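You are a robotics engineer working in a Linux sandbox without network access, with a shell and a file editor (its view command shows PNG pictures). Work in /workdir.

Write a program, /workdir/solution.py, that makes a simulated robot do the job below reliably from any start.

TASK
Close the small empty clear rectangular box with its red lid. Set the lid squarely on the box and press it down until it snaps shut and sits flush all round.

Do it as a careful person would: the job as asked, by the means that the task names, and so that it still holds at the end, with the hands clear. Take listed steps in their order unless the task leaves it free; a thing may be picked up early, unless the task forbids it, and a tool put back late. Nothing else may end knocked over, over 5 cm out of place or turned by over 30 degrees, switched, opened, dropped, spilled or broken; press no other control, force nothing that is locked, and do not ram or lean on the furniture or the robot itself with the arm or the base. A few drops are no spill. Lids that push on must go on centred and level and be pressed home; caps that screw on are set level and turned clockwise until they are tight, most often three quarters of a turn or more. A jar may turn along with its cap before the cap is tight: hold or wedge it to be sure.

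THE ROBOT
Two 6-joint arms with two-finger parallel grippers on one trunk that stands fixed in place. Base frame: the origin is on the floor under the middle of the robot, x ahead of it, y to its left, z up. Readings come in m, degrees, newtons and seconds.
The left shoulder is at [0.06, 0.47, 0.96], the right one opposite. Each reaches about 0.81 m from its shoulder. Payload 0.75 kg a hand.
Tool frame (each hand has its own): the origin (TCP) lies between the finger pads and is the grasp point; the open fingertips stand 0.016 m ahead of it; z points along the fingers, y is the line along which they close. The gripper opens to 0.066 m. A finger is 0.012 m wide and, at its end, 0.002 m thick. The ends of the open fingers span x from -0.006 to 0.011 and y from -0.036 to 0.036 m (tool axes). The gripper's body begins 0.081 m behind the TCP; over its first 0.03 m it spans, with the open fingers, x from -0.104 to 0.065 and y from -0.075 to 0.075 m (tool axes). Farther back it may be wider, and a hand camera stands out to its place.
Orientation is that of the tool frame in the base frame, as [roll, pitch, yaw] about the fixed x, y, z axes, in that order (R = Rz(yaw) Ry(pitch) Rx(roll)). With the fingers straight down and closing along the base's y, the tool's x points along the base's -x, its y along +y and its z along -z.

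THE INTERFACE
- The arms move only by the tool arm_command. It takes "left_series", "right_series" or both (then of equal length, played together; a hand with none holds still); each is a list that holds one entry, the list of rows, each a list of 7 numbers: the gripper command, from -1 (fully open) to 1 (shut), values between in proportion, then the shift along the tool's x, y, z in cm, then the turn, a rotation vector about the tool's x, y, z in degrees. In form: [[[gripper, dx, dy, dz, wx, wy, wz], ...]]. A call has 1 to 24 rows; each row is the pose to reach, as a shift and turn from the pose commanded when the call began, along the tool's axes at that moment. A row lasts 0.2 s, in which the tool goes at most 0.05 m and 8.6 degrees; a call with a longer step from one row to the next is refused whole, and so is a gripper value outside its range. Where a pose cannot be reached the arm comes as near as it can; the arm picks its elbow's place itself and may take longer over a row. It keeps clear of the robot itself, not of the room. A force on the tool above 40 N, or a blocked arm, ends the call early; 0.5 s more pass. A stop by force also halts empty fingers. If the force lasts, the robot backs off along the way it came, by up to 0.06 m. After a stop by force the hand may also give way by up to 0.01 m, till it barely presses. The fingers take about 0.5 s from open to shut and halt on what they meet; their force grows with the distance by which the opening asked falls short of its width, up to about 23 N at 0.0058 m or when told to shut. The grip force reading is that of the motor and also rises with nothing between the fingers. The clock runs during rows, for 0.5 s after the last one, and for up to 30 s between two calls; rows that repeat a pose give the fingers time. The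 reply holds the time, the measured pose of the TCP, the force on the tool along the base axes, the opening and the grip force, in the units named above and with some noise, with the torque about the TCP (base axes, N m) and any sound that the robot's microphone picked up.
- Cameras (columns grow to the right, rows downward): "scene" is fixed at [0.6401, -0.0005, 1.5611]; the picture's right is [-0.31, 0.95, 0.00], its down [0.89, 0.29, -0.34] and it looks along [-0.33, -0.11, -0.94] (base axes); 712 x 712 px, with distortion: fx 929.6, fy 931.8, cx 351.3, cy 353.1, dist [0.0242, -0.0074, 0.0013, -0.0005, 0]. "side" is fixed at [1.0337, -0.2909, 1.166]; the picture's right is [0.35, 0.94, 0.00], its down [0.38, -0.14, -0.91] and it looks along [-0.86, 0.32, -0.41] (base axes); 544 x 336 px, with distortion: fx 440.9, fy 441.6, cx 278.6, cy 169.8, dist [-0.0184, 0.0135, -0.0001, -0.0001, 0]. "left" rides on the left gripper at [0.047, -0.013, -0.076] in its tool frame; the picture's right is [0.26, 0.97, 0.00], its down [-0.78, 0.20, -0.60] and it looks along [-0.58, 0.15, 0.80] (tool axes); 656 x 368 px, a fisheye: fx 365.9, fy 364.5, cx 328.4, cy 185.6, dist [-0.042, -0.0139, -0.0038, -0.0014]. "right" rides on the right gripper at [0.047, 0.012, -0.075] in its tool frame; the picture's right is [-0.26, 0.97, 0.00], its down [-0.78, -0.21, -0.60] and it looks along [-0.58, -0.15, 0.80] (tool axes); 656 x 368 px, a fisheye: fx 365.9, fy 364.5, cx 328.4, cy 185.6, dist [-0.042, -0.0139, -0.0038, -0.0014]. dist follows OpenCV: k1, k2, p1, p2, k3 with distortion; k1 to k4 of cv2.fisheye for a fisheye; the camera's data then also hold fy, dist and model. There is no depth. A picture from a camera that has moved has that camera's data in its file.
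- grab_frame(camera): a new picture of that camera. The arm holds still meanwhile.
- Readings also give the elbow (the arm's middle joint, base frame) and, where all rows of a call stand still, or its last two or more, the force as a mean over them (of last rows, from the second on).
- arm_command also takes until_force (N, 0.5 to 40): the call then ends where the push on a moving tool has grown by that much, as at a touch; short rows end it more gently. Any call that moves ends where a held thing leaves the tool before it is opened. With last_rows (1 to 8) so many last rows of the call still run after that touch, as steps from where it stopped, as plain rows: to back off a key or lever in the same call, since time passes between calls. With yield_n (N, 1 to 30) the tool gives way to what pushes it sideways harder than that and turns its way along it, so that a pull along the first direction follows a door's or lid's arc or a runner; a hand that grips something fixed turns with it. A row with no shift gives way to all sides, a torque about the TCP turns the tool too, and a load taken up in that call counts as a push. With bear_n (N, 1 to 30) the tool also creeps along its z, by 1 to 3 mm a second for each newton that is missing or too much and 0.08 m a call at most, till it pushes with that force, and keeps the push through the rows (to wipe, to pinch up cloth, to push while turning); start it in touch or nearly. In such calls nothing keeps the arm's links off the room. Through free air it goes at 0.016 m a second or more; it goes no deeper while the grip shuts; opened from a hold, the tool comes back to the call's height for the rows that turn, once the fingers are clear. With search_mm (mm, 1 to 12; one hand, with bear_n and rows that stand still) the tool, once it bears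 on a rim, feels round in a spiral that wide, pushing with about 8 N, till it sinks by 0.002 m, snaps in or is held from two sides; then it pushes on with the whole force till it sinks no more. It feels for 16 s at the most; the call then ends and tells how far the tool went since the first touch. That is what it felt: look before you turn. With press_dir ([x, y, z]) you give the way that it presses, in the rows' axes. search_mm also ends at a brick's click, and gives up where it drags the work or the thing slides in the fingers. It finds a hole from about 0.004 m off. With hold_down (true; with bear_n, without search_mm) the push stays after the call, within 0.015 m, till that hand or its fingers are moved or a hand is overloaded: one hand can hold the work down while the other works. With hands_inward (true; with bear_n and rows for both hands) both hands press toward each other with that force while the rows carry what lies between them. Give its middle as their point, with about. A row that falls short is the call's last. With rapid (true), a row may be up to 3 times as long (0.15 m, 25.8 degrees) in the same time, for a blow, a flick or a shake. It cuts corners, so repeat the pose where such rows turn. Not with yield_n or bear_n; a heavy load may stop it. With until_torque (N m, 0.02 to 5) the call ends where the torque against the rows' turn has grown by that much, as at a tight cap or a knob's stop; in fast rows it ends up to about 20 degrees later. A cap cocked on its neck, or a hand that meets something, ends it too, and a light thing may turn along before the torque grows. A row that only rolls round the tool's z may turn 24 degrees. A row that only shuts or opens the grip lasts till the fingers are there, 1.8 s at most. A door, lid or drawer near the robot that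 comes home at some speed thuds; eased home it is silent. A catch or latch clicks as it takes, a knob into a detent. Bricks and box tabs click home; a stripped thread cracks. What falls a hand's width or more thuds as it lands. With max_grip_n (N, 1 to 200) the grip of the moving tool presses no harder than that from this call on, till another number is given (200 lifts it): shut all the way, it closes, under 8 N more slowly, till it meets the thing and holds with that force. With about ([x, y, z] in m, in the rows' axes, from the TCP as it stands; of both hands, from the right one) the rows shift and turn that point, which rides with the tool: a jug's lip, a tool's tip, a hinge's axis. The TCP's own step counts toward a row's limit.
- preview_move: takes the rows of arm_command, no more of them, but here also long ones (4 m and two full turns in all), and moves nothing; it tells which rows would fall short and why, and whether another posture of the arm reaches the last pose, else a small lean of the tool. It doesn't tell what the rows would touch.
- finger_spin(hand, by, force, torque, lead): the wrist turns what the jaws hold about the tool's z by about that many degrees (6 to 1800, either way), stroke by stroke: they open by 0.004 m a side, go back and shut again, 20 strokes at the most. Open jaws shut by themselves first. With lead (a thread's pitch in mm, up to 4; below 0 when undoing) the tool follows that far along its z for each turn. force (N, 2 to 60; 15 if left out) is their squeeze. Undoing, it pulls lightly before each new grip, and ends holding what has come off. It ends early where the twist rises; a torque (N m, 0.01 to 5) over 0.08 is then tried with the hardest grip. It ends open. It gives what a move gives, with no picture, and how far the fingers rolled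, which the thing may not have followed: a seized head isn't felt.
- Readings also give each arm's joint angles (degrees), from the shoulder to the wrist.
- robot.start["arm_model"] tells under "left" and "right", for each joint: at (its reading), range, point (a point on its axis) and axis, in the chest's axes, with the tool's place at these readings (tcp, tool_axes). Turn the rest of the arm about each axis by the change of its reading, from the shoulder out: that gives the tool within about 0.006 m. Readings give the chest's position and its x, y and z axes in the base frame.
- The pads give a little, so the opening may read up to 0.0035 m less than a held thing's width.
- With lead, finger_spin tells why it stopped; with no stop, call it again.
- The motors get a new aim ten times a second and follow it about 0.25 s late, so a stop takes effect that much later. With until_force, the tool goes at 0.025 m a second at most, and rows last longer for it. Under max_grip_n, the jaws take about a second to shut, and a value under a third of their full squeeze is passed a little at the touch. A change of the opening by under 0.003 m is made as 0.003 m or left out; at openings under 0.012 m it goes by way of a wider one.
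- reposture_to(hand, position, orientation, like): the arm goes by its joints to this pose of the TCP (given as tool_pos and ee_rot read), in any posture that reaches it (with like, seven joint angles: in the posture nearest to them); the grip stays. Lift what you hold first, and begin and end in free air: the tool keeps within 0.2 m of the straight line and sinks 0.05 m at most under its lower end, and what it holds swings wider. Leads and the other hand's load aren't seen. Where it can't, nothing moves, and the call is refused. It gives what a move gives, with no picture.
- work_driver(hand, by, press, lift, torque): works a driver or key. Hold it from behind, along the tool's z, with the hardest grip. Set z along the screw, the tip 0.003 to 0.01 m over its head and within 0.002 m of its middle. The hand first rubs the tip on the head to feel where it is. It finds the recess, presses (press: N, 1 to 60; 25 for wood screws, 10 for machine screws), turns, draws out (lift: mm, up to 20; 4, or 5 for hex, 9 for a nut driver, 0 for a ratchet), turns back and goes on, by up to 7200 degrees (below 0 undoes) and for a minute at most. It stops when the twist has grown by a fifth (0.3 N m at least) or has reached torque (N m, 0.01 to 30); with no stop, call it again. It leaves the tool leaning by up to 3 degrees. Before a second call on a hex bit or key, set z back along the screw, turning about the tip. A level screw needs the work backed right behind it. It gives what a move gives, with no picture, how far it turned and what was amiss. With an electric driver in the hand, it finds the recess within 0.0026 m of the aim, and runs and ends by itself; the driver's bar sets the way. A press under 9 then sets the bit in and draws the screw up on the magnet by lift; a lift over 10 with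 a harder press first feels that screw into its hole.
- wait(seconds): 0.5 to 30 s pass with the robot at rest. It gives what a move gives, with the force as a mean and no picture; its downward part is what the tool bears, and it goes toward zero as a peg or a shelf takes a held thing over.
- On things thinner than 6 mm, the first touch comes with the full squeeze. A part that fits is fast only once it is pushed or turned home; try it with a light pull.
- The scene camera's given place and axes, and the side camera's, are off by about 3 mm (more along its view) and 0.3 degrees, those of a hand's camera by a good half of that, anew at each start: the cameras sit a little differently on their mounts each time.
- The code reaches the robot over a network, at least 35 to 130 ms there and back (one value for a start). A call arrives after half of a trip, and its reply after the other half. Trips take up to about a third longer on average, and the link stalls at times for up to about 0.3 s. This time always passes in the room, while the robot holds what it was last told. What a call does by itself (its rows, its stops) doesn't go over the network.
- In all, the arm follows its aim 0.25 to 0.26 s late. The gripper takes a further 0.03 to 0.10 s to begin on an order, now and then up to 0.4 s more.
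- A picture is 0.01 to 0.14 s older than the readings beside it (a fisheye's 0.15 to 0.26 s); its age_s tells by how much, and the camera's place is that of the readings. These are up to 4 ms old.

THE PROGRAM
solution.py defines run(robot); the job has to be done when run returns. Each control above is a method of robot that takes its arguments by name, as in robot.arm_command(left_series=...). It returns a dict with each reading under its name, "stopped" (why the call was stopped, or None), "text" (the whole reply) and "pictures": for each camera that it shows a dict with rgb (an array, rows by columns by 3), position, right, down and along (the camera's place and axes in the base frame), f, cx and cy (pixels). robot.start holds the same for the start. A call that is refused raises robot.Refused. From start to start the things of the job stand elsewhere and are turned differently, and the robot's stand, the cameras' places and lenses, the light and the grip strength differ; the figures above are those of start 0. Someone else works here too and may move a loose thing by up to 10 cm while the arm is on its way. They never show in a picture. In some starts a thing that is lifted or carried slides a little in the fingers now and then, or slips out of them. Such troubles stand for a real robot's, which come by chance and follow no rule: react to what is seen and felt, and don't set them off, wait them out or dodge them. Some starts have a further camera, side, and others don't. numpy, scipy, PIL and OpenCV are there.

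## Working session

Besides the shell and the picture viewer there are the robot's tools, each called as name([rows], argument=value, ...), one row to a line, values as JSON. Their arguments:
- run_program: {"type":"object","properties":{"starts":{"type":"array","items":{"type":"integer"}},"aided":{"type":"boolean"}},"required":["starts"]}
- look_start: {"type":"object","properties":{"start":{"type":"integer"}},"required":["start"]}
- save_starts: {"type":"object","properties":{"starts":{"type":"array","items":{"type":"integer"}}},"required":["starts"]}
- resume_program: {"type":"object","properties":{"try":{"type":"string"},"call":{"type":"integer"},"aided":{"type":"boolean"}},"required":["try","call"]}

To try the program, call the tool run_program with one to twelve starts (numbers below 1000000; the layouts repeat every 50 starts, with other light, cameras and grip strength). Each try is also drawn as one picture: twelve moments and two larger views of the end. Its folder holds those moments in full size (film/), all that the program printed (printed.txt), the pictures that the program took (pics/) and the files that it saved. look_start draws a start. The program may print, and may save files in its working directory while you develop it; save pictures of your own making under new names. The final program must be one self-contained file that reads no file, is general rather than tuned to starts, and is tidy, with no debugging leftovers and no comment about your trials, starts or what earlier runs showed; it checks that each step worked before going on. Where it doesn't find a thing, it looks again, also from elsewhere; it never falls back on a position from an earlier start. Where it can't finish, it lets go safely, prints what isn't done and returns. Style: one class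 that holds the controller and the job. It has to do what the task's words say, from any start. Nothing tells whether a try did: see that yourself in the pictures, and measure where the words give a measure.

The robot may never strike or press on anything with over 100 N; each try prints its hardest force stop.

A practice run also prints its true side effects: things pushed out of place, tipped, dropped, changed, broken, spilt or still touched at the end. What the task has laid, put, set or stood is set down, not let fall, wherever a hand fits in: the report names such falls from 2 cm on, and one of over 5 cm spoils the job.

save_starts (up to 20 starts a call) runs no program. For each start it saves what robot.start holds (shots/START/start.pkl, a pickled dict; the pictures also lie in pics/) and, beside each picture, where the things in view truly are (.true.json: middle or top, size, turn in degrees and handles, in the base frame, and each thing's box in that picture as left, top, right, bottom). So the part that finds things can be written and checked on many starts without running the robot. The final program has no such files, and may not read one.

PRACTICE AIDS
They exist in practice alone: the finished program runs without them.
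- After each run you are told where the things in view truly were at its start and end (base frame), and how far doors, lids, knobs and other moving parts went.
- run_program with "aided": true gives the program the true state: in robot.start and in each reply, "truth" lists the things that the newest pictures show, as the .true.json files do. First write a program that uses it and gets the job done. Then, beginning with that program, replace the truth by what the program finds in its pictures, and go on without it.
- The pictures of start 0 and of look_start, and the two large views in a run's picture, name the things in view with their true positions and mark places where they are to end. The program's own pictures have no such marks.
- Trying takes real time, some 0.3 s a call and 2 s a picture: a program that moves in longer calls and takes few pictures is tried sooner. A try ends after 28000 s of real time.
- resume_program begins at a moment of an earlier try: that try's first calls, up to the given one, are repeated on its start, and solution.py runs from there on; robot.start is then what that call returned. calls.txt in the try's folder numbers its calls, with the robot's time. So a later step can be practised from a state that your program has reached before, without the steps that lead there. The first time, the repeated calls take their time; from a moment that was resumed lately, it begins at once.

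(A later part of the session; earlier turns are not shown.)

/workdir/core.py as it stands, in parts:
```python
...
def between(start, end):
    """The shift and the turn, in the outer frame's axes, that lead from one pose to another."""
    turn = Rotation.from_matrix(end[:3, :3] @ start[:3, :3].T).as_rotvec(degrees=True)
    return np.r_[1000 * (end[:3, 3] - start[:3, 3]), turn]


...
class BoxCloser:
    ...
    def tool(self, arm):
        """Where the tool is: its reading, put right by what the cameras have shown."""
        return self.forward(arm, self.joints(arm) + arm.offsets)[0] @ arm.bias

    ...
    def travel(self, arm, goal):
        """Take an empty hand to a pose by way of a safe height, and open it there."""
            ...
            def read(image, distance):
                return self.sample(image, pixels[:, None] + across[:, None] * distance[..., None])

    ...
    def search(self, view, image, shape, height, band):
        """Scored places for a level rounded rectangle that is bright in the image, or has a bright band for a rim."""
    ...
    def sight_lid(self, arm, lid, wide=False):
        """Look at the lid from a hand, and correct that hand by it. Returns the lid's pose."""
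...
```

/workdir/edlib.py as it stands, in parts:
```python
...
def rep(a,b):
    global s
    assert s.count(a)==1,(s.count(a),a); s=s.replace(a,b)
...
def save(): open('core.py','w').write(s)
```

```bash
cd /workdir && sed -n 700,1030p core.py
```

```text
        if box is None and insist:
            box = self.scout(self.find_box)
        if box is not None:
            self.box = levelled(box, self.table + self.SEAT_HEIGHT)
        elif insist:
            raise RuntimeError("the box is not to be seen")
        return in_view is not None

    def survey(self):
        """With the arms out of the way, find the lid, and the box unless the lid covers it."""
        self.park_arms()
        view = self.look("scene")
        self.lid = self.find_lid(view)
        if self.lid is None:
            self.lid = self.scout(self.find_lid)
        if self.lid is None:
            raise RuntimeError("the lid is not to be seen")
        if self.table is None:
            self.table, self.spot = self.lid[2, 3] - self.TAB_DROP, levelled(self.lid)
        if self.lies_flat(self.lid):
            self.lid = levelled(self.lid, self.spot[2, 3])
        self.placed = (self.placed or self.snapped) and (self.box - self.lid)[2, 3] < 0.016 and tilt(self.lid) < 8
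        if not self.placed:
            self.locate_box(view, insist=self.box is None or self.lies_flat(self.lid))

    def lies_flat(self, lid):
        return lid[2, 3] < self.table + 0.022 and tilt(lid) < 7

    def sight_lid(self, arm, lid, wide=False):
        """Look at the lid from a hand, and correct that hand by it. Returns the lid's pose."""
        shifts = itertools.product((0, -0.03, 0.03), repeat=2) if wide else [(0, 0)]
        seen = self.fit_lid(self.look(arm.name), [lid @ pose((x, y, 0)) for x, y in shifts], 40 if wide else 25)
        error = between(seen.pose, lid)
        allowance = min(1 + 0.5 * self.troubles, 2) if wide else 0.6
        if seen.share < 0.35 or norm(error[:3]) > 30 * allowance or norm(error[3:]) > 14 * allowance:
            raise RuntimeError("the lid is not where it was")
        if wide and not (self.holder or self.placed):
            lid = self.revise(lid, seen.pose)
        self.calibrate(arm, lid @ inv(seen.pose) @ self.tool(arm))
        return lid

    def revise(self, lid, seen):
        """From afar, heights and leans are judged poorly: they may differ only so much from what a hand sees."""
        gap, limits = between(lid, seen)[2:5], np.array([5, 4, 4])
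        excess = gap - np.clip(gap, -limits, limits)
        if self.lies_flat(lid) and tilt(seen) < 10:
            rise, excess[1:] = excess[0] / 1000, 0
            self.table, self.spot, self.box = self.table + rise, raised(self.spot, rise), raised(self.box, rise)
        return moved(lid, [0, 0, *excess, 0])

    def sight_held(self, arm):
        """Measure how the lid lies in the fingers; returns the picture."""
        view, tool = self.look(arm.name), self.tool(arm)
        seen = self.fit_lid(view, [tool @ arm.held], 5, (1.5, 1.5))
        if seen.share < 0.55:
            pivots = [pose(self.TIP_FRONT, (0, -sag, 0)) @ pose(-self.TIP_FRONT) for sag in (0, -4, 4, 8, 14, 20)]
            slid = self.fit_lid(view, [tool @ pivot @ arm.held for pivot in pivots], 15, (4, 4))
            seen = max(seen, slid, key=lambda fit: fit.share)
        if not self.holds_tab(arm) or seen.share < 0.25:
            raise RuntimeError("the lid is not firmly in the fingers")
        arm.held = inv(tool) @ seen.pose
        return view

    def sight_carried(self, arm):
        """Correct a hand by where the scene camera sees the lid that it holds."""
        view, lid = self.look("scene"), self.tool(arm) @ arm.held
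        shifts = itertools.product((0, -0.03, 0.03), repeat=2)
        seen = self.fit_lid(view, [lid @ pose((x, y, 0)) for x, y in shifts], 25, (15, 15, 4, 1, 1, 4))
        if seen.share > 0.35 and np.all(abs(between(lid, seen.pose)[2:5]) < (25, 6, 6)):
            self.correct(arm, lid, seen)

    def sight_box(self, arm, seat, wide=False):
        """Look at the rim behind the fingertips and correct the hand by it. Returns the seat, or None."""
        view = self.sight_held(arm)
        ahead = self.TIP_REAR + list(itertools.product((0, -0.1), np.linspace(-0.12, 0.12, 13), [0]))
        view.clear &= ~self.region(view, apply(self.tool(arm), ahead), 1)
        view.least = 0.23
        shifts = itertools.product((0, -0.009, 0.009), (0, -0.009, 0.009), (0, -0.014, 0.014)) if wide else [(0, 0, 0)]
        fits = [self.fit(view, seat @ pose(shift), self.box_outline, self.bead_edges, (15, 10, 6, 4, 3),
                         (8, 2.5) if wide else (4, 1)) for shift in shifts]

        def score(fit):  # The walls and the bottom have edges too, but at odd heights and angles.
            return fit.share - max(0, tilt(fit.pose) - 2.5) / 25 - max(0, abs(fit.pose - seat)[2, 3] - 0.018) / 0.1

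        seen = max(fits, key=score)
        if score(seen) < (0.55 if self.box_stayed else 0.72 if wide else 0.65):
            return None
        seat = levelled(seen.pose, seat[2, 3])
        self.calibrate(arm, seat @ inv(seen.pose) @ self.tool(arm))
        return seat

    # ---- The job ----

    def take(self, arm, lid, pitch, depth, push):
        """Close in on a tab by sight, feel forward for the skirt and pinch the tab."""
        grasp = self.grasp(pitch, depth)

        def station(back, up):
            return lid @ pose((-back, 0, up)) @ grasp

        self.travel(arm, station(pitch / 750, 0.07))
        lid = self.sight_lid(arm, lid, wide=True)
        arm.setbacks.append(station(0, 0))
        self.settle(arm, station(0.015, 0.025), 4, 15)
        self.sight_lid(arm, lid)
        for allowance in (2, 2.5, 3.5):
            self.set_grip(arm, self.AJAR)
            self.settle(arm, station(0.011, 0.006), 2)
            self.sight_lid(arm, lid)
            self.settle(arm, station(0.007, 0.0035), 1.2, 4, tries=3)
            self.move(arm, station(0.002 - push, 0.003), 3)
            self.move(arm, station(-push, 0), 3)
            self.set_grip(arm, self.SHUT)
            arm.held = inv(grasp)
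            with suppress(RuntimeError):
                self.sight_held(arm)
                short = 1000 * apply(grasp - inv(arm.held), self.TIP_FRONT)
                if short[0] < allowance and short[2] > -allowance - 1000 * max(depth, 0):
                    arm.setbacks.pop()
                    self.holder, self.hitches = arm, 0
                    return
                lid = self.tool(arm) @ arm.held
            push += 0.001
        raise RuntimeError("the fingers get too little of the tab")

    def worth_a_pull(self, cost):
        return self.pulls < 2 and cost > 15 + 20 * self.pulls

    def pull_box(self):
        """With shut fingers inside it, draw the box a little toward where both hands reach well."""
        middle = apply(inv(self.box), self.MIDDLE)[:2]
        axis = abs(middle).argmax()
        pull = self.box[:3, axis] * np.sign(middle[axis]) * (self.RIM[axis] / 2 + 0.02)
        arm, tool, lookout = self.plan_touch(apply(self.box, (0, 0, -0.02)))
        self.pulls += 1
        self.travel(arm, raised(lookout, 0.05))
        seen = self.find_box(self.look(arm.name))
        if seen is not None:
            tool = pose((*(seen - self.box)[:2, 3], 0)) @ tool
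        arm.grip = self.SHUT
        self.move(arm, raised(tool, 0.06), 15)
        self.settle(arm, tool, 4)
        self.move(arm, pose(pull) @ tool, 6)
        self.move(arm, pose(0.7 * pull) @ tool, 6)
        self.move(arm, raised(self.tool(arm), 0.06), 10)
        self.park(arm)

    def pick(self):
        cost, arm, lid, pitch = self.plan_pick()
        if self.lies_flat(self.lid) and self.worth_a_pull(cost):
            self.pull_box()
        elif cost == np.inf:
            raise RuntimeError("no hand can bring the lid to the box")
        else:
            self.take(arm, lid, pitch, self.grasp_depth(lid, pitch), 0.003 if self.lies_flat(lid) else 0.002)
            self.move(arm, raised(self.tool(arm), 0.015), 5, learn=True)

    def carry(self, arm, goal):
        """Bring the lid to a pose by way of the carrying height, with looks at the hold on the way."""
        start = self.carried(self.tool(arm) @ arm.held)
        step = between(start, goal)
        count = int(max(norm(step[:3]) / 130, norm(step[3:]) / 50)) + 1
        for part in np.linspace(0, 1, count + 1):
            self.move(arm, moved(start, step * part), 15, arm.held)
            self.sight_held(arm)
        self.sight_carried(arm)
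        self.settle(arm, goal, 3, about=arm.held)

    def hand_over(self, giver, meeting, taker, pitch):
        self.carry(giver, meeting)
        self.take(taker, self.tool(giver) @ giver.held @ self.ABOUT_FACE, pitch, 0.001, 0.0015)
        self.let_go(giver)
        self.park(giver)

    def let_go(self, arm):
        """Open the fingers and draw them back from under the lid's skirt."""
        arm.held = None
        if self.holder is arm:
            self.holder = None
        self.set_grip(arm, self.OPEN)
        tool = self.tool(arm)
        self.move(arm, pose(0.02 * unit(tool[:3, 0] * [1, 1, 0]) + [0, 0, 0.015]) @ tool, 8)

    def lay_down(self, arm):
        place = self.free_place(arm)
        for goal in (self.carried(self.tool(arm) @ arm.held), self.carried(place), raised(place, 0.002)):
            self.move(arm, goal, 10, arm.held)
        self.let_go(arm)

    def find_box_again(self, arm, pull=False):
        """Look for the box with the lid held out of the way; if asked, the free hand draws it nearer first."""
        self.move(arm, self.aloft(arm, self.tool(arm)), 15)
        self.swing(arm, 28)
        before = self.box
        try:
            if pull:
                self.pull_box()
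            in_view = self.locate_box(self.look("scene"), insist=True)
        finally:
            self.park_arms()
            self.swing(arm, -28)
        self.box_stayed = in_view and min(norm(between(self.box, seat)) for seat in (before, before @ self.ABOUT_FACE)) < 4

    def put(self, arm, seat):
        """Line the lid up over the box, hook its held end over the rim, lower its far end and let go.

        The fingertips reach in under the skirt, so they have to pass the rim from behind.
        """
        end = pose((-self.LID[0] / 2, 0, 0))

        def settle(ahead, height, tolerance, stride):
            self.settle(arm, seat @ self.hover(ahead, height) @ end, tolerance, stride, arm.held @ end, 3)

        lead = 0.0012 * (tilt(arm.held) - 152)  # The more upright the hand, the more of the rim the tab hides.
        self.carry(arm, seat @ self.hover(lead - 0.012, 0.056))
        for first in (True, False):
            seen = self.sight_box(arm, seat, wide=first)
            if seen is not None:
                seat = self.box = seen
            elif not self.box_stayed:
                self.find_box_again(arm)
                raise RuntimeError("the rim was not seen below the lid")
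            if first:
                settle(lead, 0.04, 3, 10)
        settle(-0.008, 0.023, 2, 6)
        settle(-0.008, 0.007, 2.5, 4)
        self.placed, self.box_stayed = True, False
        self.move(arm, seat @ self.hover(0.004, 0.002), 3, arm.held)
        self.move(arm, seat @ self.hover(0.005, 0.002, -2) @ end, 6, arm.held @ end)
        # A far end that has come down on the rim slips into place with a waggle.
        self.send(arm, [arm.aim @ pose(turn=(0, 0, angle)) for angle in (1.5, 3, 3, 0, -3, -3, -1, 0, 0)])
        self.let_go(arm)

    def deliver(self, arm):
        self.sight_held(arm)
        cost, goal, taker, pitch = self.plan(arm, inv(arm.held), self.tool(arm) @ arm.held)
        if self.worth_a_pull(cost - 5):
            self.find_box_again(arm, pull=True)
        elif cost == np.inf:
            self.lay_down(arm)
        else:
            arm.setbacks.append(goal @ inv(arm.held))
            if taker:
                self.hand_over(arm, goal, taker, pitch)
            else:
                self.put(arm, goal)
            arm.setbacks.pop()

    def press(self):
        """Press on the middle of the lid, harder step by step, until it snaps."""
        self.lid = self.box = levelled(self.lid, self.box[2, 3])
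        arm, tool, lookout = self.plan_touch(apply(self.lid, (0, 0, self.LID_FLOOR)))
        self.travel(arm, lookout)
        self.sight_lid(arm, self.lid, wide=True)
        arm.grip, self.placed = self.SHUT, False
        self.settle(arm, raised(tool, 0.025), 5, 15)
        self.settle(arm, raised(tool, 0.008), 2, tries=2)
        lean = np.zeros(6)
        for depth in np.arange(0.002, 0.07, 0.004):
            aim = moved(raised(tool, -depth), lean)
            self.move(arm, aim)
            if self.snapped or self.reading[arm.name + "_wrist_force"][2] > 35:
                break
            lean[:2] = 0.7 * between(self.tool(arm), aim)[:2]  # The loaded arm bends outward and would drag the box.
        self.move(arm, raised(tool, 0.03), 10)
        if not self.snapped:
            arm.setbacks.append(tool)
            raise RuntimeError("the lid does not snap")

    def recover(self, for_good=False):
        """Free the hands after a trouble. A hand that still has the lid keeps it for another try or two."""
        for arm in self.arms:
            arm.lag = self.LAG.copy()
        if self.holder and (self.placed or not self.holds_tab(self.holder)):
            self.holder = None
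        for arm in self.free_arms():
            with suppress(RuntimeError):
                if arm.held is not None or arm.grip == self.AJAR:
                    self.let_go(arm)
            with suppress(RuntimeError):
                self.park(arm)
        self.hitches += 1
        if self.holder and (for_good or self.hitches > 3):
            with suppress(RuntimeError):
                self.lay_down(self.holder)
                self.park_arms()

    def work(self):
        """Do the next step. Returns whether the box is shut and the hands are clear."""
        if self.holder:
            self.deliver(self.holder)
            return False
        self.survey()
        if self.snapped:
            return True
        if self.placed:
            self.press()
        else:
            self.pick()
        return False

    def run(self):
        for _ in range(40):
            try:
                if self.work():
                    print("The box is shut." if self.placed else "The lid snapped, but is not seen to sit flush.")
                    return
            except RuntimeError as trouble:
                print("Trouble:", trouble)
                self.troubles += 1
                if self.troubles > 10:
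                    break
                self.recover()
        self.recover(for_good=True)
        print("Not done: the lid has not snapped onto the box.")


def run(robot):
    BoxCloser(robot).run()
```

```bash
cd /workdir && cat part.sh sum.sh && ./sum.sh runs/031_* && ./part.sh runs/031_start265 '== put call 51' '== recover call 91' 220
```

```text
#!/bin/bash
grep -v '^$' $1/printed.txt | sed -e 's/lag \[[^]]*\]//' -e 's/gap 0.0[0-9]* //' | awk -v a="$2" -v b="$3" '$0~a{p=1} p{print} $0~b{if(p)exit}' | cut -c1-${4:-220}
#!/bin/bash
for r in "$@"; do echo $r T$(grep -c Trouble $r/printed.txt) S$(grep -c 'heard.*snap' $r/printed.txt) "$(grep -E '^The box|^Not done|^The lid|CRASH' $r/printed.txt)" $(grep -E 'BOXFIT' $r/printed.txt | awk '{printf "%s ",$5}') "$(grep -oE 'lid \[[^]]*\] [-0-9.]+ t[0-9]+' $r/printed.txt | tail -1)"; done
runs/031_start212 T0 S1 The box is shut. 0.98 0.97 lid [0.37, 0.053, 0.779] -78.0 t0
runs/031_start250 T1 S1 The box is shut. 0.84 0.74 lid [0.526, -0.039, 0.779] -63.0 t0
runs/031_start251 T0 S1 The box is shut. 0.94 0.89 lid [0.437, -0.039, 0.779] -53.0 t0
runs/031_start253 T0 S1 The box is shut. 0.82 0.87 lid [0.407, 0.037, 0.779] -22.0 t0
runs/031_start256 T0 S1 The box is shut. 0.95 0.92 lid [0.443, 0.032, 0.779] -48.0 t0
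runs/031_start257 T0 S1 The box is shut. 1.00 0.93 lid [0.349, 0.117, 0.779] 75.0 t0
runs/031_start258 T0 S1 The box is shut. 0.95 0.95 lid [0.401, 0.025, 0.779] -35.0 t0
runs/031_start260 T0 S1 The box is shut. 0.95 0.87 lid [0.345, 0.16, 0.779] -88.0 t0
runs/031_start264 T0 S1 The box is shut. 0.98 0.93 lid [0.379, 0.071, 0.779] 165.0 t0
runs/031_start265 T1 S1 The box is shut. 0.94 0.90 0.90 0.86 lid [0.442, 0.067, 0.779] -24.0 t0
runs/031_start267 T0 S1 The box is shut. 1.00 0.86 lid [0.382, 0.083, 0.779] -50.0 t0
runs/031_start275 T0 S1 The box is shut. 1.00 0.90 lid [0.361, 0.098, 0.779] -144.0 t0
== put call 51 t 81.4 left [0.4207 0.0747 0.7711] rpy [  0.    0.  -27.5]
== carry call 51 t 81.4 left [0.4194 0.0754 0.8419] rpy [  0.  -10.  -27.5]
    52 l err [ 0.4 -0.7  1.9  0.1  0.1  0. ] q [ 38.  34.  88.  33.  42. -65.] F [13.4, -11.2, -0.1]   box [0.419, 0.07, 0.75] 152.0 t0 lid [0.446, -0.007, 0.853] -81.0 t9
  [53] lid left share 0.99 [ 0.4509 -0.003   0.8429] rpy [  0.   -9.8 -79.8] d [-0.3 -0.1 -0.1  0.2 -0.   0.3]  box [0.419, 0.07, 0.75] 152.0 t0 lid [0.446, -0.007, 0.853] -81.0 t9
  held: tip front [-80.1   0.5  -9.3] rot [ -0.5 -18.3  -0.4] gap 0.049
    54 l err [ 0.  -1.1  3.4 -0.2 -0.2 -0.1] q [ 45.  23. 108.  18.  23. -23.] F [11.1, -9.2, 0.2]   box [0.419, 0.07, 0.75] 152.0 t0 lid [0.43, 0.031, 0.856] -55.0 t10
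  [55] lid left share 0.86 [0.435  0.0361 0.8456] rpy [ -0.3 -10.6 -54.3] d [ 0.1  0.6  0.2 -0.5  0.2 -0.4]  box [0.419, 0.07, 0.75] 152.0 t0 lid [0.43, 0.031, 0.856] -55.0 t10
  held: tip front [-79.7  -0.3  -9.2] rot [  0.  -18.   -0.1] gap 0.049
    56 l err [-0.3 -0.1  2.   0.1 -0.4  0.1] q [ 56.  19. 115. -32.  26.  56.] F [1.9, -2.7, 4.2]   box [0.419, 0.07, 0.75] 152.0 t0 lid [0.415, 0.072, 0.857] -27.0 t11
  [57] lid left share 0.99 [0.4192 0.0759 0.8433] rpy [  0.3 -10.3 -27.3] d [ 0.2  0.5 -1.   0.1  0.   0.1]  box [0.419, 0.07, 0.75] 152.0 t0 lid [0.415, 0.072, 0.857] -27.0 t11
  held: tip front [-79.5  -0.8  -8.2] rot [ -0.1 -18.1  -0.1] gap 0.049
  [58] lid scene share 0.87 [0.417  0.0751 0.8505] rpy [  0.9 -10.6 -27.8] d [-2.2 -0.8  7.2  0.3 -0.6 -0.3]  box [0.419, 0.07, 0.75] 152.0 t0 lid [0.415, 0.072, 0.857] -27.0 t11
     cal left [ 1.1 -0.3 -0.2 -0.9 -0.8  0.2] rest [ 1.8 -2.1 -0.8 -0.3 -0.4 -0. ]
    59 l err [ 0.1 -1.   1.6 -0.  -0.2 -0.1] q [ 56.  20. 115. -32.  25.  57.] F [-7.4, 7.0, 3.6]  
  [60] lid left share 1.00 [0.4197 0.0742 0.8439] rpy [ -0.1 -10.3 -27.7] d [ 0.3 -0.1  0.2 -0.2  0.  -0.1]  box [0.419, 0.07, 0.75] 152.0 t0 lid [0.417, 0.071, 0.851] -27.0 t10
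  held: tip front [-79.9  -1.   -8.3] rot [  0.1 -18.1  -0. ] gap 0.049
     cal left [ 1.2 -0.1 -0.1 -1.9 -0.9  0.9] rest [ 2.9 -2.8  0.3 -0.6 -0.8 -0.1]
  BOXFIT left wide share 0.94 d [-1.8 -1.5  2.4 -0.3  0.7 -0.9] rel [ -0.9  -0.3  68.1   1.1 -11.2   0.5] true [-2.2 -0.1 70.5] yaw 1.0 tilt 10
    61 l err [ 0.5  2.2  0.2 -0.  -0.   0. ] q [ 54.  23. 113. -30.  23.  53.] F [-8.4, 9.7, 3.8]  
  [62] lid left share 1.00 [0.4287 0.0707 0.8261] rpy [ -0.  -10.  -28.4] d [-0.1  0.3  0.1  0.1  0.  -0.1]  box [0.419, 0.07, 0.75] 152.0 t0 lid [0.427, 0.068, 0.835] -28.0 t10
  held: tip front [-79.7  -1.3  -8.4] rot [  0.1 -18.1   0. ] gap 0.049
     cal left [ 1.2 -0.  -0.2 -1.7 -0.8  0.7] rest [ 2.5 -2.8  0.3 -0.6 -0.7 -0. ]
  BOXFIT left near share 0.90 d [ 0.3  0.2  0.4 -0.1 -0.2  0.2] rel [ 9.9  2.2 54.2 -0.1 -9.6 -0.2] true [ 8.   2.  54.5] yaw 0.0 tilt 10
    63 l err [ 1.1  0.1 -0.3  0.3  0.1 -0. ] q [ 56.  24. 117. -38.  20.  64.] F [2.3, -2.5, 4.4]  
    64 l err [-1.3  1.2 -1.2  0.4  0.2 -0. ] q [ 56.  26. 117. -44.  18.  70.] F [2.1, -0.4, 5.0]  
    65 l err [ 1.9 -3.4  2.5 -0.4 -0.4 -0.1] q [ 55.  28. 114. -43.  18.  68.] F [-7.7, 8.9, 5.6]   box [0.423, 0.065, 0.75] 153.0 t0 lid [0.42, 0.065, 0.8] -28.0 t10
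    66 l err [ 2.4 -5.6  6.7 -0.8 -1.  -0. ] q [ 53.  30. 105. -11.  31.  35.] F [-10.4, 8.6, 5.5]   box [0.427, 0.062, 0.75] 152.0 t0 lid [0.427, 0.063, 0.789] -27.0 t0
== let_go call 67 t 106.3 left
    69 l err [ 1.   0.1  2.1 -0.1 -0.4  0. ] q [ 54.  25. 109. -12.  32.  38.] F [8.8, -10.3, -7.7]   box [0.428, 0.062, 0.75] 152.0 t0 lid [0.43, 0.067, 0.786] -27.0 t9
== survey call 69 t 110.5
    70 l err [ 1.8  0.1  2.8 -0.6 -0.7  0.3] q [ 54.  11. 101.  -8.  54.  32.] F [-0.3, 1.2, -9.1]   box [0.428, 0.062, 0.75] 152.0 t0 lid [0.43, 0.067, 0.786] -27.0 t9
    71 l err [-2.3  1.8  1.5 -0.2 -0.6  0.5] q [  4. -17. 115.   0.  81.   4.] F [12.0, -2.8, 1.7]   box [0.428, 0.062, 0.75] 152.0 t0
  [72] lid scene share 1.00 [0.4302 0.0701 0.778 ] rpy [ 11.1  -2.8 153.5] d [ 0.2  0.1 -2.6 -8.7  7.5  0.7]  box [0.428, 0.062, 0.75] 152.0 t0
  [72] lid scene share 0.93 [0.43   0.0713 0.7754] rpy [  0.   -0.2 153.2] d [-0.   1.3 -5.2  0.   0.2  0.2]  box [0.428, 0.062, 0.75] 152.0 t0
  [72] lid scene share 1.00 [0.4302 0.0701 0.778 ] rpy [ 11.2  -2.9 153.5] d [ 0.  -0.   0.1 -0.   0.1  0. ]  box [0.428, 0.062, 0.75] 152.0 t0
  [72] lid scene share 0.93 [0.43   0.0713 0.7754] rpy [  0.   -0.2 153.2] d [-0.   0.  -0.   0.   0.2  0. ]  box [0.428, 0.062, 0.75] 152.0 t0
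== press call 72 t 115.9
    73 l err [ 2.7  0.3  2.5 -0.  -0.4  0.4] q [47. 16. 95. -1. 49.  1.] F [-8.8, 9.4, 0.4]   box [0.428, 0.062, 0.75] 152.0 t0 lid [0.43, 0.067, 0.786] -27.0 t9
    74 l err [ 0.8  0.4 -0.6  0.3 -0.3  0.3] q [ 47.  21. 101.  -1.  38.   1.] F [2.4, -1.3, 6.2]   box [0.428, 0.062, 0.75] 152.0 t0 lid [0.43, 0.067, 0.786] -27.0 t9
  [75] lid left share 0.96 [0.4275 0.0741 0.7745] rpy [ 11.2  -2.6 153.2] d [-2.5  2.8  3.4 -8.8  7.4  0.3]  box [0.428, 0.062, 0.75] 152.0 t0 lid [0.43, 0.067, 0.786] -27.0 t9
     cal left [  3.7   1.   -1.1 -12.7   1.2   8.6] rest [ -2.2 -15.2   2.   -3.8   1.5  -0.5]
    76 l err [-0.1 -0.4  1.2  0.3 -0.2  0.2] q [ 40.  33.  89.  20.  36. -18.] F [-12.5, 9.5, 2.0]  
    77 l err [-0.5  1.3 -2.8  0.1  0.4  0.4] q [ 40.  36.  90.  22.  33. -20.] F [2.7, -2.7, 5.2]  
    78 l err [ 1.8 -0.9  0.6 -0.3 -0.3  0.1] q [ 40.  35.  89.  22.  33. -20.] F [-0.9, 0.6, -7.8]  
    79 l err [-0.5  0.1  1.4  0.   0.2  0. ] q [ 40.  36.  90.  22.  32. -20.] F [3.6, -1.6, 5.0]   box [0.428, 0.062, 0.75] 152.0 t0 lid [0.43, 0.067, 0.786] -27.0 t9
    80 l err [-1.3  0.2  0.9  0.   0.3 -0.2] q [ 40.  37.  90.  22.  32. -20.] F [-1.4, 2.5, 6.3]   box [0.428, 0.062, 0.75] 152.0 t0 lid [0.43, 0.066, 0.786] -27.0 t10
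    81 l err [ 0.6 -2.3  4.9 -0.2 -0.1 -0.2] q [ 40.  37.  89.  22.  32. -20.] F [-12.3, 10.2, 7.7]   box [0.429, 0.061, 0.75] 152.0 t0 lid [0.432, 0.065, 0.786] -28.0 t10
    82 l err [ 3.1 -4.5  8.4 -1.  -0.7  0.1] q [ 40.  37.  90.  23.  30. -21.] F [6.7, -6.6, 11.3]   box [0.43, 0.061, 0.75] 151.0 t0 lid [0.433, 0.065, 0.785] -28.0 t10
    83 l err [ 4.4 -6.5 12.3 -1.2 -1.   0.2] q [ 40.  37.  90.  23.  29. -21.] F [4.9, -5.6, 13.3]   box [0.43, 0.061, 0.75] 151.0 t0 lid [0.433, 0.065, 0.785] -28.0 t10
    84 l err [ 5.  -7.6 16.2 -1.7 -1.6  0.3] q [ 40.  37.  91.  23.  28. -21.] F [4.8, -5.4, 14.5]   box [0.43, 0.061, 0.75] 151.0 t0 lid [0.433, 0.065, 0.785] -28.0 t10
    85 l err [ 5.3 -8.8 20.2 -1.9 -1.7  0.2] q [ 40.  37.  91.  24.  28. -22.] F [2.5, -4.4, 19.6]   box [0.43, 0.06, 0.75] 151.0 t0 lid [0.433, 0.065, 0.785] -28.0 t10
    86 l err [ 5.8 -9.6 24.  -2.3 -1.9  0.3] q [ 40.  37.  91.  24.  27. -22.] F [-1.6, -0.9, 22.2]   box [0.43, 0.06, 0.75] 151.0 t0 lid [0.434, 0.065, 0.785] -28.0 t10
    87 l err [  6.1 -10.3  27.9  -2.2  -2.1   0.5] q [ 40.  37.  92.  24.  27. -21.] F [-11.5, 6.7, 22.9]   box [0.43, 0.06, 0.75] 151.0 t0 lid [0.434, 0.065, 0.785] -28.0 t10
    88 l err [  7.6 -11.5  32.   -2.6  -2.5   0.6] q [ 40.  37.  92.  24.  26. -22.] F [-12.7, 7.3, 24.5]   box [0.432, 0.059, 0.75] 151.0 t0 lid [0.435, 0.065, 0.785] -28.0 t10
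    89 l err [  9.5 -12.8  35.8  -3.2  -3.    0.5] q [ 40.  37.  92.  25.  25. -23.] F [-8.4, 5.2, 30.6]   box [0.432, 0.059, 0.75] 151.0 t0 lid [0.436, 0.064, 0.785] -29.0 t10
    90 l err [ 10.2 -13.7  39.8  -3.3  -3.4   0.6] q [ 40.  36.  93.  25.  24. -22.] F [-4.8, 2.5, 29.7]   box [0.432, 0.059, 0.75] 151.0 t0 lid [0.436, 0.065, 0.785] -29.0 t10
   !! 91 stopped in row 6 (left hand): the force on the tool passed its limit at 40 N (the readings are from after the stop); the commanded pose is now the measured one
    91 l err [ 12.1 -15.   44.6  -3.6  -3.4   0.1] q [ 40.  36.  92.  26.  25. -24.] F [1.7, -1.6, 0.5]   box [0.434, 0.059, 0.75] 151.0 t0 lid [0.438, 0.065, 0.785] -29.0 t10
Trouble: the left arm was stopped: stopped in row 6 (left hand): the force on the tool passed its limit at 40 N (the readings are from after the stop); the commanded pose is now the measured one
== recover call 91 t 147.2
```

```bash
cd /workdir && cat dev.py && grep -n -i -B12 -A5 trouble runs/031_start250/printed.txt | cut -c1-220
```

```text
from core import *
import core, pickle, time, traceback
np.set_printoptions(precision=4,suppress=True,linewidth=200)
r1=lambda a:np.round(a,1)
def desc(T): return f"{np.round(T[:3,3],4)} rpy {r1(Rotation.from_matrix(T[:3,:3]).as_euler('xyz',degrees=True))}"
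class Proxy:
    def __init__(s,robot): s._r=robot; s.n=0; s.truth=robot.start.get('truth')
    def __getattr__(s,k):
        a=getattr(s._r,k)
        if not callable(a) or k=='Refused': return a
        def f(**kw):
            s.n+=1; r=a(**kw)
            if r.get('truth'): s.truth=r['truth']
            for l in r['text'].split('\n'):
                if k=='arm_command' and not l.startswith(('stops so far','time_s','left_','right_','chest','left joints','right joints')) and l.strip(): print('   !!',s.n,l)
            return r
        return f
class Dev(BoxCloser):
    def __init__(s,robot): s.rec=[]; s.boxfits=[]; super().__init__(Proxy(robot))
    def tr(s):
        o=''
        for t in s.robot.truth or []:
            if t['name'] in ('lid','sample box'): o+=f" {t['name'][-3:]} {t['centre']} {t['yaw']} t{t['tilt']}"
        return o
    def look(s,cam):
        s.cam=cam; v=super().look(cam); v.name=cam; v.n=s.robot.n
        s.rec.append(dict(n=v.n,fits=[],clear=np.packbits(v.clear),gap=s.reading.get(cam+'_finger_gap'),tools={a.name:s.tool(a) for a in s.arms},read={a.name:s.read_pose(a) for a in s.arms},cam=cam,pose=v.pose,box=s.box,lid=s.lid,truth=s.robot.truth,held={a.name:s.tool(a)@a.held for a in s.arms if a.held is not None},stage=[f.name for f in traceback.extract_stack()[-4:-1]]))
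        pickle.dump(s.rec,open('rec.pkl','wb')); return v
    def fit_lid(s,view,guesses,*a,**k):
        f=super().fit_lid(view,guesses,*a,**k); s.rec[-1]['fits'].append((guesses,a,f.pose,f.share)); pickle.dump(s.rec,open('rec.pkl','wb'))
        print(f'  [{view.n}] lid {view.name} share {f.share:.2f}',desc(f.pose),'d',r1(between(guesses[0],f.pose)),s.tr()); return f
    def find_box(s,view):
        b=super().find_box(view); print('  box',None if b is None else desc(b)); return b
    def follow(s,arm,postures,learn=False):
        try: super().follow(arm,postures,learn)
        finally:
            e=between(s.forward(arm,postures[-1])[0],s.read_pose(arm))
            print(f'    {s.robot.n} {arm.name[0]} err',r1(e),'q',np.round(s.joints(arm)),'F',s.reading[arm.name+'_wrist_force'],'gap',s.reading[arm.name+'_finger_gap'],'lag',np.round(arm.lag[:,:3].T.ravel(),2),s.tr() if not learn else '')
    def calibrate(s,arm,tool):
        super().calibrate(arm,tool); print('     cal',arm.name,r1(arm.offsets),'rest',r1(between(np.eye(4),arm.bias)))
    def plan_pick(s):
        t=time.time(); r=super().plan_pick(); print('  plan',round(r[0],1),*((r[1].name,desc(r[2]),r[3]) if r[1] else ()),round(time.time()-t,1),'s'); return r
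    def fit(s,view,guess,outline,edges,*a):
        f=super().fit(view,guess,outline,edges,*a)
        if edges==s.bead_edges and s.cam!='scene': s.boxfits.append(f)
        return f
    def sight_box(s,arm,seat,wide=False):
        s.boxfits=[]; r=super().sight_box(arm,seat,wide); s.rec[-1].update(seat=seat,tool=s.tool(arm),lidheld=s.tool(arm)@arm.held,wide=wide); pickle.dump(s.rec,open('rec.pkl','wb'))
        if s.boxfits:
            f=max(s.boxfits,key=lambda f:f.share); rel=inv(f.pose)@s.tool(arm)@arm.held
            t={t['name']:t for t in s.robot.truth or []}; tr=''
            if 'lid' in t and 'sample box' in t:
                R=levelled(f.pose,0)[:3,:3]; tr=f"true {r1(1000*R.T@(np.array(t['lid']['centre'])-t['sample box']['centre']-[0,0,0.0305]))} yaw {(t['lid']['yaw']-t['sample box']['yaw']+90)%180-90} tilt {t['lid']['tilt']}"
            print('  BOXFIT',arm.name,'wide' if wide else 'near',f'share {f.share:.2f} d',r1(between(seat,f.pose)),'rel',r1(between(np.eye(4),rel)),tr)
        return r
    def sight_held(s,arm):
        try: return super().sight_held(arm)
        finally:
            g=inv(arm.held); print('  held: tip front',r1(1000*apply(g,s.TIP_FRONT)),'rot',r1(between(s.DOWN,g)[3:]),'gap',s.reading[arm.name+'_finger_gap'])
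for name in ('survey','pick','take','carry','hand_over','let_go','put','press','recover','lay_down','find_box_again','deliver','pull_box','take_aside'):
    if hasattr(BoxCloser,name):
        def w(name):
            def f(s,*a,**k):
                print('==',name,'call',s.robot.n,'t',s.reading['time_s'],*[x.name if isinstance(x,SimpleNamespace) else desc(x) if isinstance(x,np.ndarray) and x.shape==(4,4) else x for x in a]); return getattr(BoxCloser,name)(s,*a,**k)
            return f
        setattr(Dev,name,w(name))
33-  [22] lid right share 0.93 [ 0.6022 -0.179   0.7428] rpy [-0.   0.8 43.3] d [-0.2 -0.9 -0.3 -0.6  0.4 -0.4]  box [0.519, -0.037, 0.75] -63.0 t0 lid [0.604, -0.179, 0.75] -137.0 t0
34-  held: tip front [-79.7  -0.3  -6.9] rot [  0.5 -22.4   0.9] gap 0.0486
35-== hand_over call 22 t 34.7 right [0.45   0.     0.8435] rpy [ 0.  0. 80.] left 22
36-== carry call 22 t 34.7 right [0.45   0.     0.8435] rpy [ 0.  0. 80.]
37-    23 r err [ 2.6 -0.6  2.1  0.1 -0.3 -0.5] q [ 21.  30.  98.  32.  25. -50.] F [16.5, 7.3, -7.6] gap 0.0486 lag [-0.26  0.06 -2.05  0.44 -0.12  0.15]  box [0.519, -0.037, 0.75] -63.0 t0 lid [0.606, -0.181, 0.853] -1
38-  [24] lid right share 0.93 [ 0.6057 -0.1801  0.8461] rpy [ -0.2 -10.6  42.6] d [ 0.5  0.1  0.1  0.1 -0.3 -0.2]  box [0.519, -0.037, 0.75] -63.0 t0 lid [0.606, -0.181, 0.853] -137.0 t11
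39-  held: tip front [-80.2  -0.3  -6.5] rot [  0.6 -22.2   1.1] gap 0.0486
40-    25 r err [ 1.8 -2.4 -0.2 -0.1 -0.  -0.1] q [ 29.  30.  95.  26.  35. -53.] F [-11.5, -5.7, 1.7] gap 0.0486 lag [-0.26  0.06 -2.05  0.44 -0.12  0.15]  box [0.519, -0.037, 0.75] -63.0 t0 lid [0.529, -0.092, 0.85] -1
41-  [26] lid right share 0.92 [ 0.528  -0.0916  0.8432] rpy [-1.1 -4.9 61.5] d [ 0.   0.4  0.  -0.1 -0.2 -0.1]  box [0.519, -0.037, 0.75] -63.0 t0 lid [0.529, -0.092, 0.85] -118.0 t5
42-  held: tip front [-80.5  -0.6  -6.5] rot [  0.8 -22.2   1.2] gap 0.0486
43-   !! 27 stopped in row 10 (right hand): the held thing left the tool; the commanded pose is now the measured one
44-    27 r err [ 1.7 -5.4 -1.3 -0.3 -0.6 -0.9] q [ 39.  33.  85.  21.  47. -53.] F [4.9, 1.1, -0.1] gap 0.0 lag [-0.26  0.06 -2.05  0.44 -0.12  0.15]  box [0.519, -0.037, 0.75] -63.0 t0 lid [0.43, -0.019, 0.758] -88.0 t
45:Trouble: the right arm was stopped: stopped in row 10 (right hand): the held thing left the tool; the commanded pose is now the measured one
46-== recover call 27 t 44.4
47-== let_go call 27 t 44.4 right
48-    29 r err [ 0.   0.4 -0.3  0.3 -0.  -0.3] q [ 38.  29.  89.  21.  47. -55.] F [14.8, 12.6, -5.0] gap 0.0658 lag [-0.15  0.15 -1.6   0.7  -0.1   0.5 ]  box [0.519, -0.037, 0.75] -63.0 t0 lid [0.43, -0.019, 0.758] -8
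49-    30 r err [ 0.6  0.2 -1.6  0.3  0.2 -0.2] q [ 38.  24.  83.  19.  58. -50.] F [1.2, 0.5, -9.2] gap 0.0658 lag [-0.15  0.15 -1.6   0.7  -0.1   0.5 ]  box [0.519, -0.037, 0.75] -63.0 t0 lid [0.43, -0.019, 0.758] -88.
50-    31 r err [-2.8  0.1  2.   1.5 -0.9 -0.1] q [  3. -17. 115.   1.  81.   3.] F [14.2, 1.3, 2.2] gap 0.0658 lag [-0.15  0.15 -1.6   0.7  -0.1   0.5 ]  box [0.519, -0.037, 0.75] -63.0 t0
```

```bash
cd /workdir && cat > st1.py <<'EOF'
import re,glob,sys,numpy as np
from scipy.spatial.transform import Rotation as R
def nums(s): return [float(x) for x in re.findall(r'-?\d+\.?\d*(?:e-?\d+)?',s)]
def normal(rpy): return R.from_euler('xyz',rpy,degrees=True).as_matrix()[:,2]
for r in sorted(glob.glob('runs/02[5-9]_*')+glob.glob('runs/03*')):
    try: L=open(r+'/printed.txt').read().split('\n')
    except: continue
    for i,l in enumerate(L):
        if l.startswith('== press'):
            sc=[x for x in L[max(0,i-6):i] if 'lid scene share' in x][-2:]
            h=[x for x in L[i:i+8] if re.search(r'lid (left|right) share',x)][:1]
            if len(sc)<2 or not h: continue
            out=[]
            for x in sc+h:
                m=re.search(r'share (\S+) \[([^]]*)\] rpy \[([^]]*)\]',x)
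                n=normal(nums(m[3])); out.append((float(m[1]),nums(m[2])[2],np.degrees(n[:2])))
            t=re.search(r'lid \[([^]]*)\] \S+ t(\d+)',h[0])
            print(r[5:],' | '.join(f'{s:.2f} z{z:.3f} n[{n[0]:5.1f} {n[1]:5.1f}]' for s,z,n in out), (t[1].split(',')[2],t[2]) if t else None)
EOF
python3 st1.py
```

```text
025_start17 0.99 z0.773 n[ -0.2  -0.1] | 0.99 z0.773 n[ -1.4  -1.2] | 1.00 z0.767 n[  1.8  -1.4] (' 0.781', '0')
026_start101 0.98 z0.775 n[  1.6   1.1] | 0.98 z0.775 n[  1.6   1.1] | 1.00 z0.777 n[ -3.3  -0.1] (' 0.781', '0')
026_start105 1.00 z0.766 n[  1.1  -1.4] | 1.00 z0.766 n[  1.0  -1.6] | 1.00 z0.772 n[  5.4  -2.2] (' 0.781', '0')
026_start108 0.99 z0.768 n[ -2.0   2.9] | 0.99 z0.768 n[ -1.8   2.9] | 1.01 z0.766 n[ -3.6   4.1] (' 0.781', '0')
026_start110 1.00 z0.774 n[  2.3   1.8] | 1.00 z0.774 n[  2.1   1.8] | 1.00 z0.776 n[  0.7   2.3] (' 0.781', '0')
026_start115 0.92 z0.763 n[ -2.9  -2.5] | 0.92 z0.763 n[ -2.7  -2.5] | 0.97 z0.769 n[  3.1   0.1] (' 0.781', '0')
026_start117 1.00 z0.769 n[ -1.0  -2.0] | 1.00 z0.769 n[ -1.0  -2.0] | 1.00 z0.767 n[  1.6  -1.3] (' 0.781', '0')
026_start118 1.00 z0.771 n[  0.2   1.6] | 1.00 z0.771 n[  0.2   1.6] | 0.98 z0.767 n[ -1.1  -3.7] (' 0.781', '0')
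026_start120 0.99 z0.763 n[  5.1   0.6] | 0.98 z0.762 n[  5.6  -1.0] | 0.92 z0.774 n[ -0.5  -0.6] (' 0.781', '0')
026_start122 0.85 z0.769 n[ -7.7  -0.2] | 0.87 z0.769 n[ -7.7  -0.1] | 0.90 z0.770 n[ -1.7  -3.2] (' 0.785', '4')
026_start127 0.99 z0.766 n[ -0.3  -3.6] | 0.99 z0.766 n[ -0.2  -3.8] | 1.01 z0.770 n[  5.4  -3.4] (' 0.781', '0')
026_start128 1.00 z0.765 n[  5.3  -4.7] | 1.00 z0.765 n[  5.2  -5.3] | 0.99 z0.765 n[  1.6  -2.7] (' 0.781', '0')
027_start153 0.99 z0.767 n[ -1.6   0.3] | 0.99 z0.767 n[ -1.6   0.4] | 0.91 z0.776 n[  2.7   3.7] (' 0.781', '0')
027_start156 0.99 z0.769 n[ -1.9   0.0] | 0.99 z0.769 n[ -2.0  -0.1] | 0.98 z0.773 n[ -0.5   1.4] (' 0.781', '0')
027_start157 1.00 z0.776 n[  1.6  -1.9] | 1.00 z0.776 n[  1.5  -2.0] | 1.00 z0.767 n[  2.9  -1.1] (' 0.781', '0')
027_start159 1.00 z0.764 n[  0.2  -2.7] | 0.99 z0.764 n[  0.2  -2.7] | 1.01 z0.767 n[ -1.7  -4.6] (' 0.781', '0')
027_start164 0.99 z0.762 n[ -0.9   0.0] | 0.99 z0.762 n[ -0.9   0.0] | 0.95 z0.770 n[  2.2   0.3] (' 0.781', '0')
027_start165 1.00 z0.769 n[ 14.3  10.4] | 1.00 z0.769 n[ 14.3  10.4] | 1.00 z0.769 n[  2.9   0.2] (' 0.781', '0')
027_start169 0.93 z0.768 n[ -2.5   0.2] | 0.91 z0.769 n[ -2.9   0.3] | 1.00 z0.770 n[  1.8   0.2] (' 0.781', '0')
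027_start173 1.00 z0.773 n[  0.9   0.0] | 1.00 z0.773 n[  0.8  -0.0] | 0.97 z0.767 n[  1.5  -1.4] (' 0.781', '0')
027_start174 1.00 z0.769 n[ -0.3   0.3] | 1.00 z0.769 n[ -0.3   0.3] | 0.99 z0.775 n[ -2.7   0.0] (' 0.781', '0')
027_start176 0.99 z0.763 n[  7.3  -0.2] | 0.99 z0.762 n[  8.2   0.3] | 0.96 z0.774 n[  1.1   0.1] (' 0.781', '0')
027_start177 0.98 z0.773 n[ -1.8  -0.6] | 0.99 z0.773 n[ -1.9  -0.7] | 1.00 z0.771 n[ -1.3  -1.1] (' 0.781', '0')
028_start172 0.96 z0.771 n[ -1.8  -0.8] | 0.96 z0.771 n[ -1.9  -0.8] | 0.92 z0.766 n[  1.9  -2.3] (' 0.781', '0')
028_start173 1.00 z0.773 n[  0.8   0.0] | 1.00 z0.773 n[  0.8   0.0] | 0.97 z0.766 n[  1.4  -1.3] (' 0.781', '0')
028_start200 1.00 z0.774 n[ -4.0  -2.4] | 1.00 z0.774 n[ -4.0  -2.4] | 1.00 z0.771 n[  0.9  -0.3] (' 0.781', '0')
028_start202 1.00 z0.774 n[ -0.7  -0.3] | 1.00 z0.774 n[ -0.8  -0.3] | 0.98 z0.768 n[  3.6   0.1] (' 0.781', '0')
028_start204 1.00 z0.775 n[  0.2   3.3] | 1.00 z0.775 n[  0.2   3.3] | 0.96 z0.770 n[  1.3  -0.5] (' 0.781', '0')
028_start209 0.99 z0.764 n[  1.6  -2.8] | 0.99 z0.764 n[  1.6  -2.8] | 0.98 z0.767 n[ -1.5  -4.4] (' 0.781', '0')
028_start211 1.00 z0.766 n[ -1.5  -1.6] | 1.00 z0.766 n[ -1.7  -1.7] | 1.00 z0.767 n[  1.8  -1.4] (' 0.781', '0')
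028_start213 0.99 z0.773 n[  0.8   0.0] | 0.99 z0.773 n[  0.8   0.0] | 0.97 z0.771 n[ -0.0  -1.1] (' 0.781', '0')
028_start216 1.00 z0.774 n[  0.7  -0.3] | 1.00 z0.774 n[  0.6  -0.2] | 0.99 z0.770 n[  1.6  -0.1] (' 0.781', '0')
028_start221 0.99 z0.772 n[  0.9   2.8] | 0.99 z0.772 n[  0.9   2.8] | 0.96 z0.768 n[  2.1   1.9] (' 0.781', '0')
028_start229 1.00 z0.778 n[-27.7 -12.8] | 1.00 z0.778 n[-27.8 -12.9] | 0.94 z0.776 n[  0.2   1.6] (' 0.781', '0')
031_start212 0.99 z0.770 n[ 30.1  12.3] | 0.99 z0.767 n[ -0.1   0.1] | 0.92 z0.774 n[  0.7   1.1] (' 0.781', '0')
031_start250 1.00 z0.776 n[ -1.5  -1.1] | 0.99 z0.776 n[  0.0   0.0] | 1.00 z0.771 n[  1.2  -0.1] (' 0.781', '0')
031_start251 1.00 z0.772 n[ -0.1   1.9] | 1.00 z0.772 n[ -0.0   0.2] | 1.00 z0.776 n[ -3.6  -0.0] (' 0.781', '0')
031_start253 1.00 z0.775 n[  1.1  -0.4] | 1.00 z0.776 n[  0.1  -0.0] | 1.00 z0.776 n[  3.0   3.7] (' 0.781', '0')
031_start256 0.99 z0.772 n[  0.8   3.6] | 1.00 z0.769 n[  0.0   0.1] | 0.89 z0.775 n[ -0.9   1.9] (' 0.781', '0')
031_start257 1.00 z0.772 n[  0.3  -1.3] | 1.00 z0.772 n[ -0.0  -0.1] | 1.00 z0.767 n[  2.5  -1.1] (' 0.781', '0')
031_start258 1.00 z0.772 n[  0.5   2.5] | 1.00 z0.771 n[ -0.0   0.3] | 1.00 z0.765 n[ -3.2   4.2] (' 0.781', '0')
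031_start260 1.00 z0.774 n[  3.4  -2.0] | 1.00 z0.773 n[  0.1  -0.1] | 0.94 z0.776 n[  1.1   2.1] (' 0.781', '0')
031_start264 1.00 z0.766 n[ -1.3   1.3] | 1.00 z0.767 n[ -0.1   0.1] | 0.92 z0.770 n[  1.8   0.2] (' 0.781', '0')
031_start265 1.00 z0.778 n[  7.5   8.7] | 0.93 z0.775 n[  0.2  -0.1] | 0.96 z0.774 n[  7.3   8.8] (' 0.786', '9')
031_start265 1.00 z0.773 n[  3.8   0.2] | 1.00 z0.775 n[  0.1  -0.0] | 1.00 z0.777 n[ -0.2  -1.0] (' 0.781', '0')
031_start267 0.98 z0.770 n[ -0.5  -1.3] | 1.00 z0.771 n[  0.0   0.0] | 0.98 z0.767 n[  1.9  -1.6] (' 0.781', '0')
031_start275 1.00 z0.769 n[ -0.9  -0.5] | 1.00 z0.770 n[ -0.1  -0.1] | 1.00 z0.766 n[  2.1  -2.2] (' 0.781', '0')
```

```bash
cd /workdir && cat edlib.py && cat > e_a.py <<'EOF'
from edlib import *
rep('''        self.travel(arm, lookout)
        self.sight_lid(arm, self.lid, wide=True)
        arm.grip, self.placed = self.SHUT, False
''','''        self.travel(arm, lookout)
        before = self.tool(arm)
        self.sight_lid(arm, self.lid, wide=True)
        self.placed = False
        if norm(between(before, self.tool(arm))[3:5]) > 9 + self.troubles / 2:  # More lean than a hand has.
            raise RuntimeError("the lid lies askew on the box")
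        arm.grip = self.SHUT
''')
rep('''        print("Not done: the lid has not snapped onto the box.")
''','''        print("Not done: the lid", "is not seen to sit flush." if self.snapped else "has not snapped onto the box.")
''')
rep('''            except RuntimeError as trouble:
''','''            except (RuntimeError, ValueError) as trouble:
''')
save()
EOF
python3 e_a.py && cp core.py core_v9.py && python3 -c "import core" && cat stub.py && cat mode.txt && cat runs/031_start265/calls.txt | sed -n 66,78p | cut -c1-150
```

```text
s=open('core.py').read()
def rep(a,b):
    global s
    assert s.count(a)==1,(s.count(a),a); s=s.replace(a,b)
def block(start,end,new):
    global s
    i=s.index(start); j=s.index(end,i); s=s[:i]+new+s[j:]
def save(): open('core.py','w').write(s)
import sys, pickle, traceback
sys.path.insert(0,'/workdir')
def run(robot):
    import dev
    mode = open('/workdir/mode.txt').read().split()
    resumed = robot.start['time_s'] > 0
    if resumed and 'arm_model' not in robot.start:
        robot.start['arm_model'] = pickle.load(open('/workdir/shots/17/start.pkl','rb'))['arm_model']
    class D(dev.Dev):
        laid = False
        def find_lid(s, view):
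            return None if 'nolid' in mode and not view.fisheye else super().find_lid(view)
        def find_box(s, view):
            return None if 'nobox' in mode and not view.fisheye else super().find_box(view)
        def scout(s, finder):
            f = super().scout(finder); print('== SCOUT', finder.__name__, None if f is None else dev.desc(f), s.tr()); return f
        def put(s, arm, seat):
            if 'lay' in mode and not s.laid:
                s.laid = True; s.carry(arm, seat @ s.hover(0, 0.056)); return s.lay_down(arm)
            return super().put(arm, seat)
    d = D(robot)
    try: d.run()
    except Exception: print('CRASH', traceback.format_exc())
    print('\n'*3000)
normal
66 103.9 s arm_command
67 106.3 s arm_command
68 108.5 s arm_command
69 110.5 s arm_command
70 112.7 s arm_command
71 115.9 s arm_command
72 115.9 s grab_frame
73 120.0 s arm_command
74 121.8 s arm_command
75 121.8 s grab_frame
76 124.2 s arm_command
77 125.8 s arm_command
78 127.2 s arm_command
```

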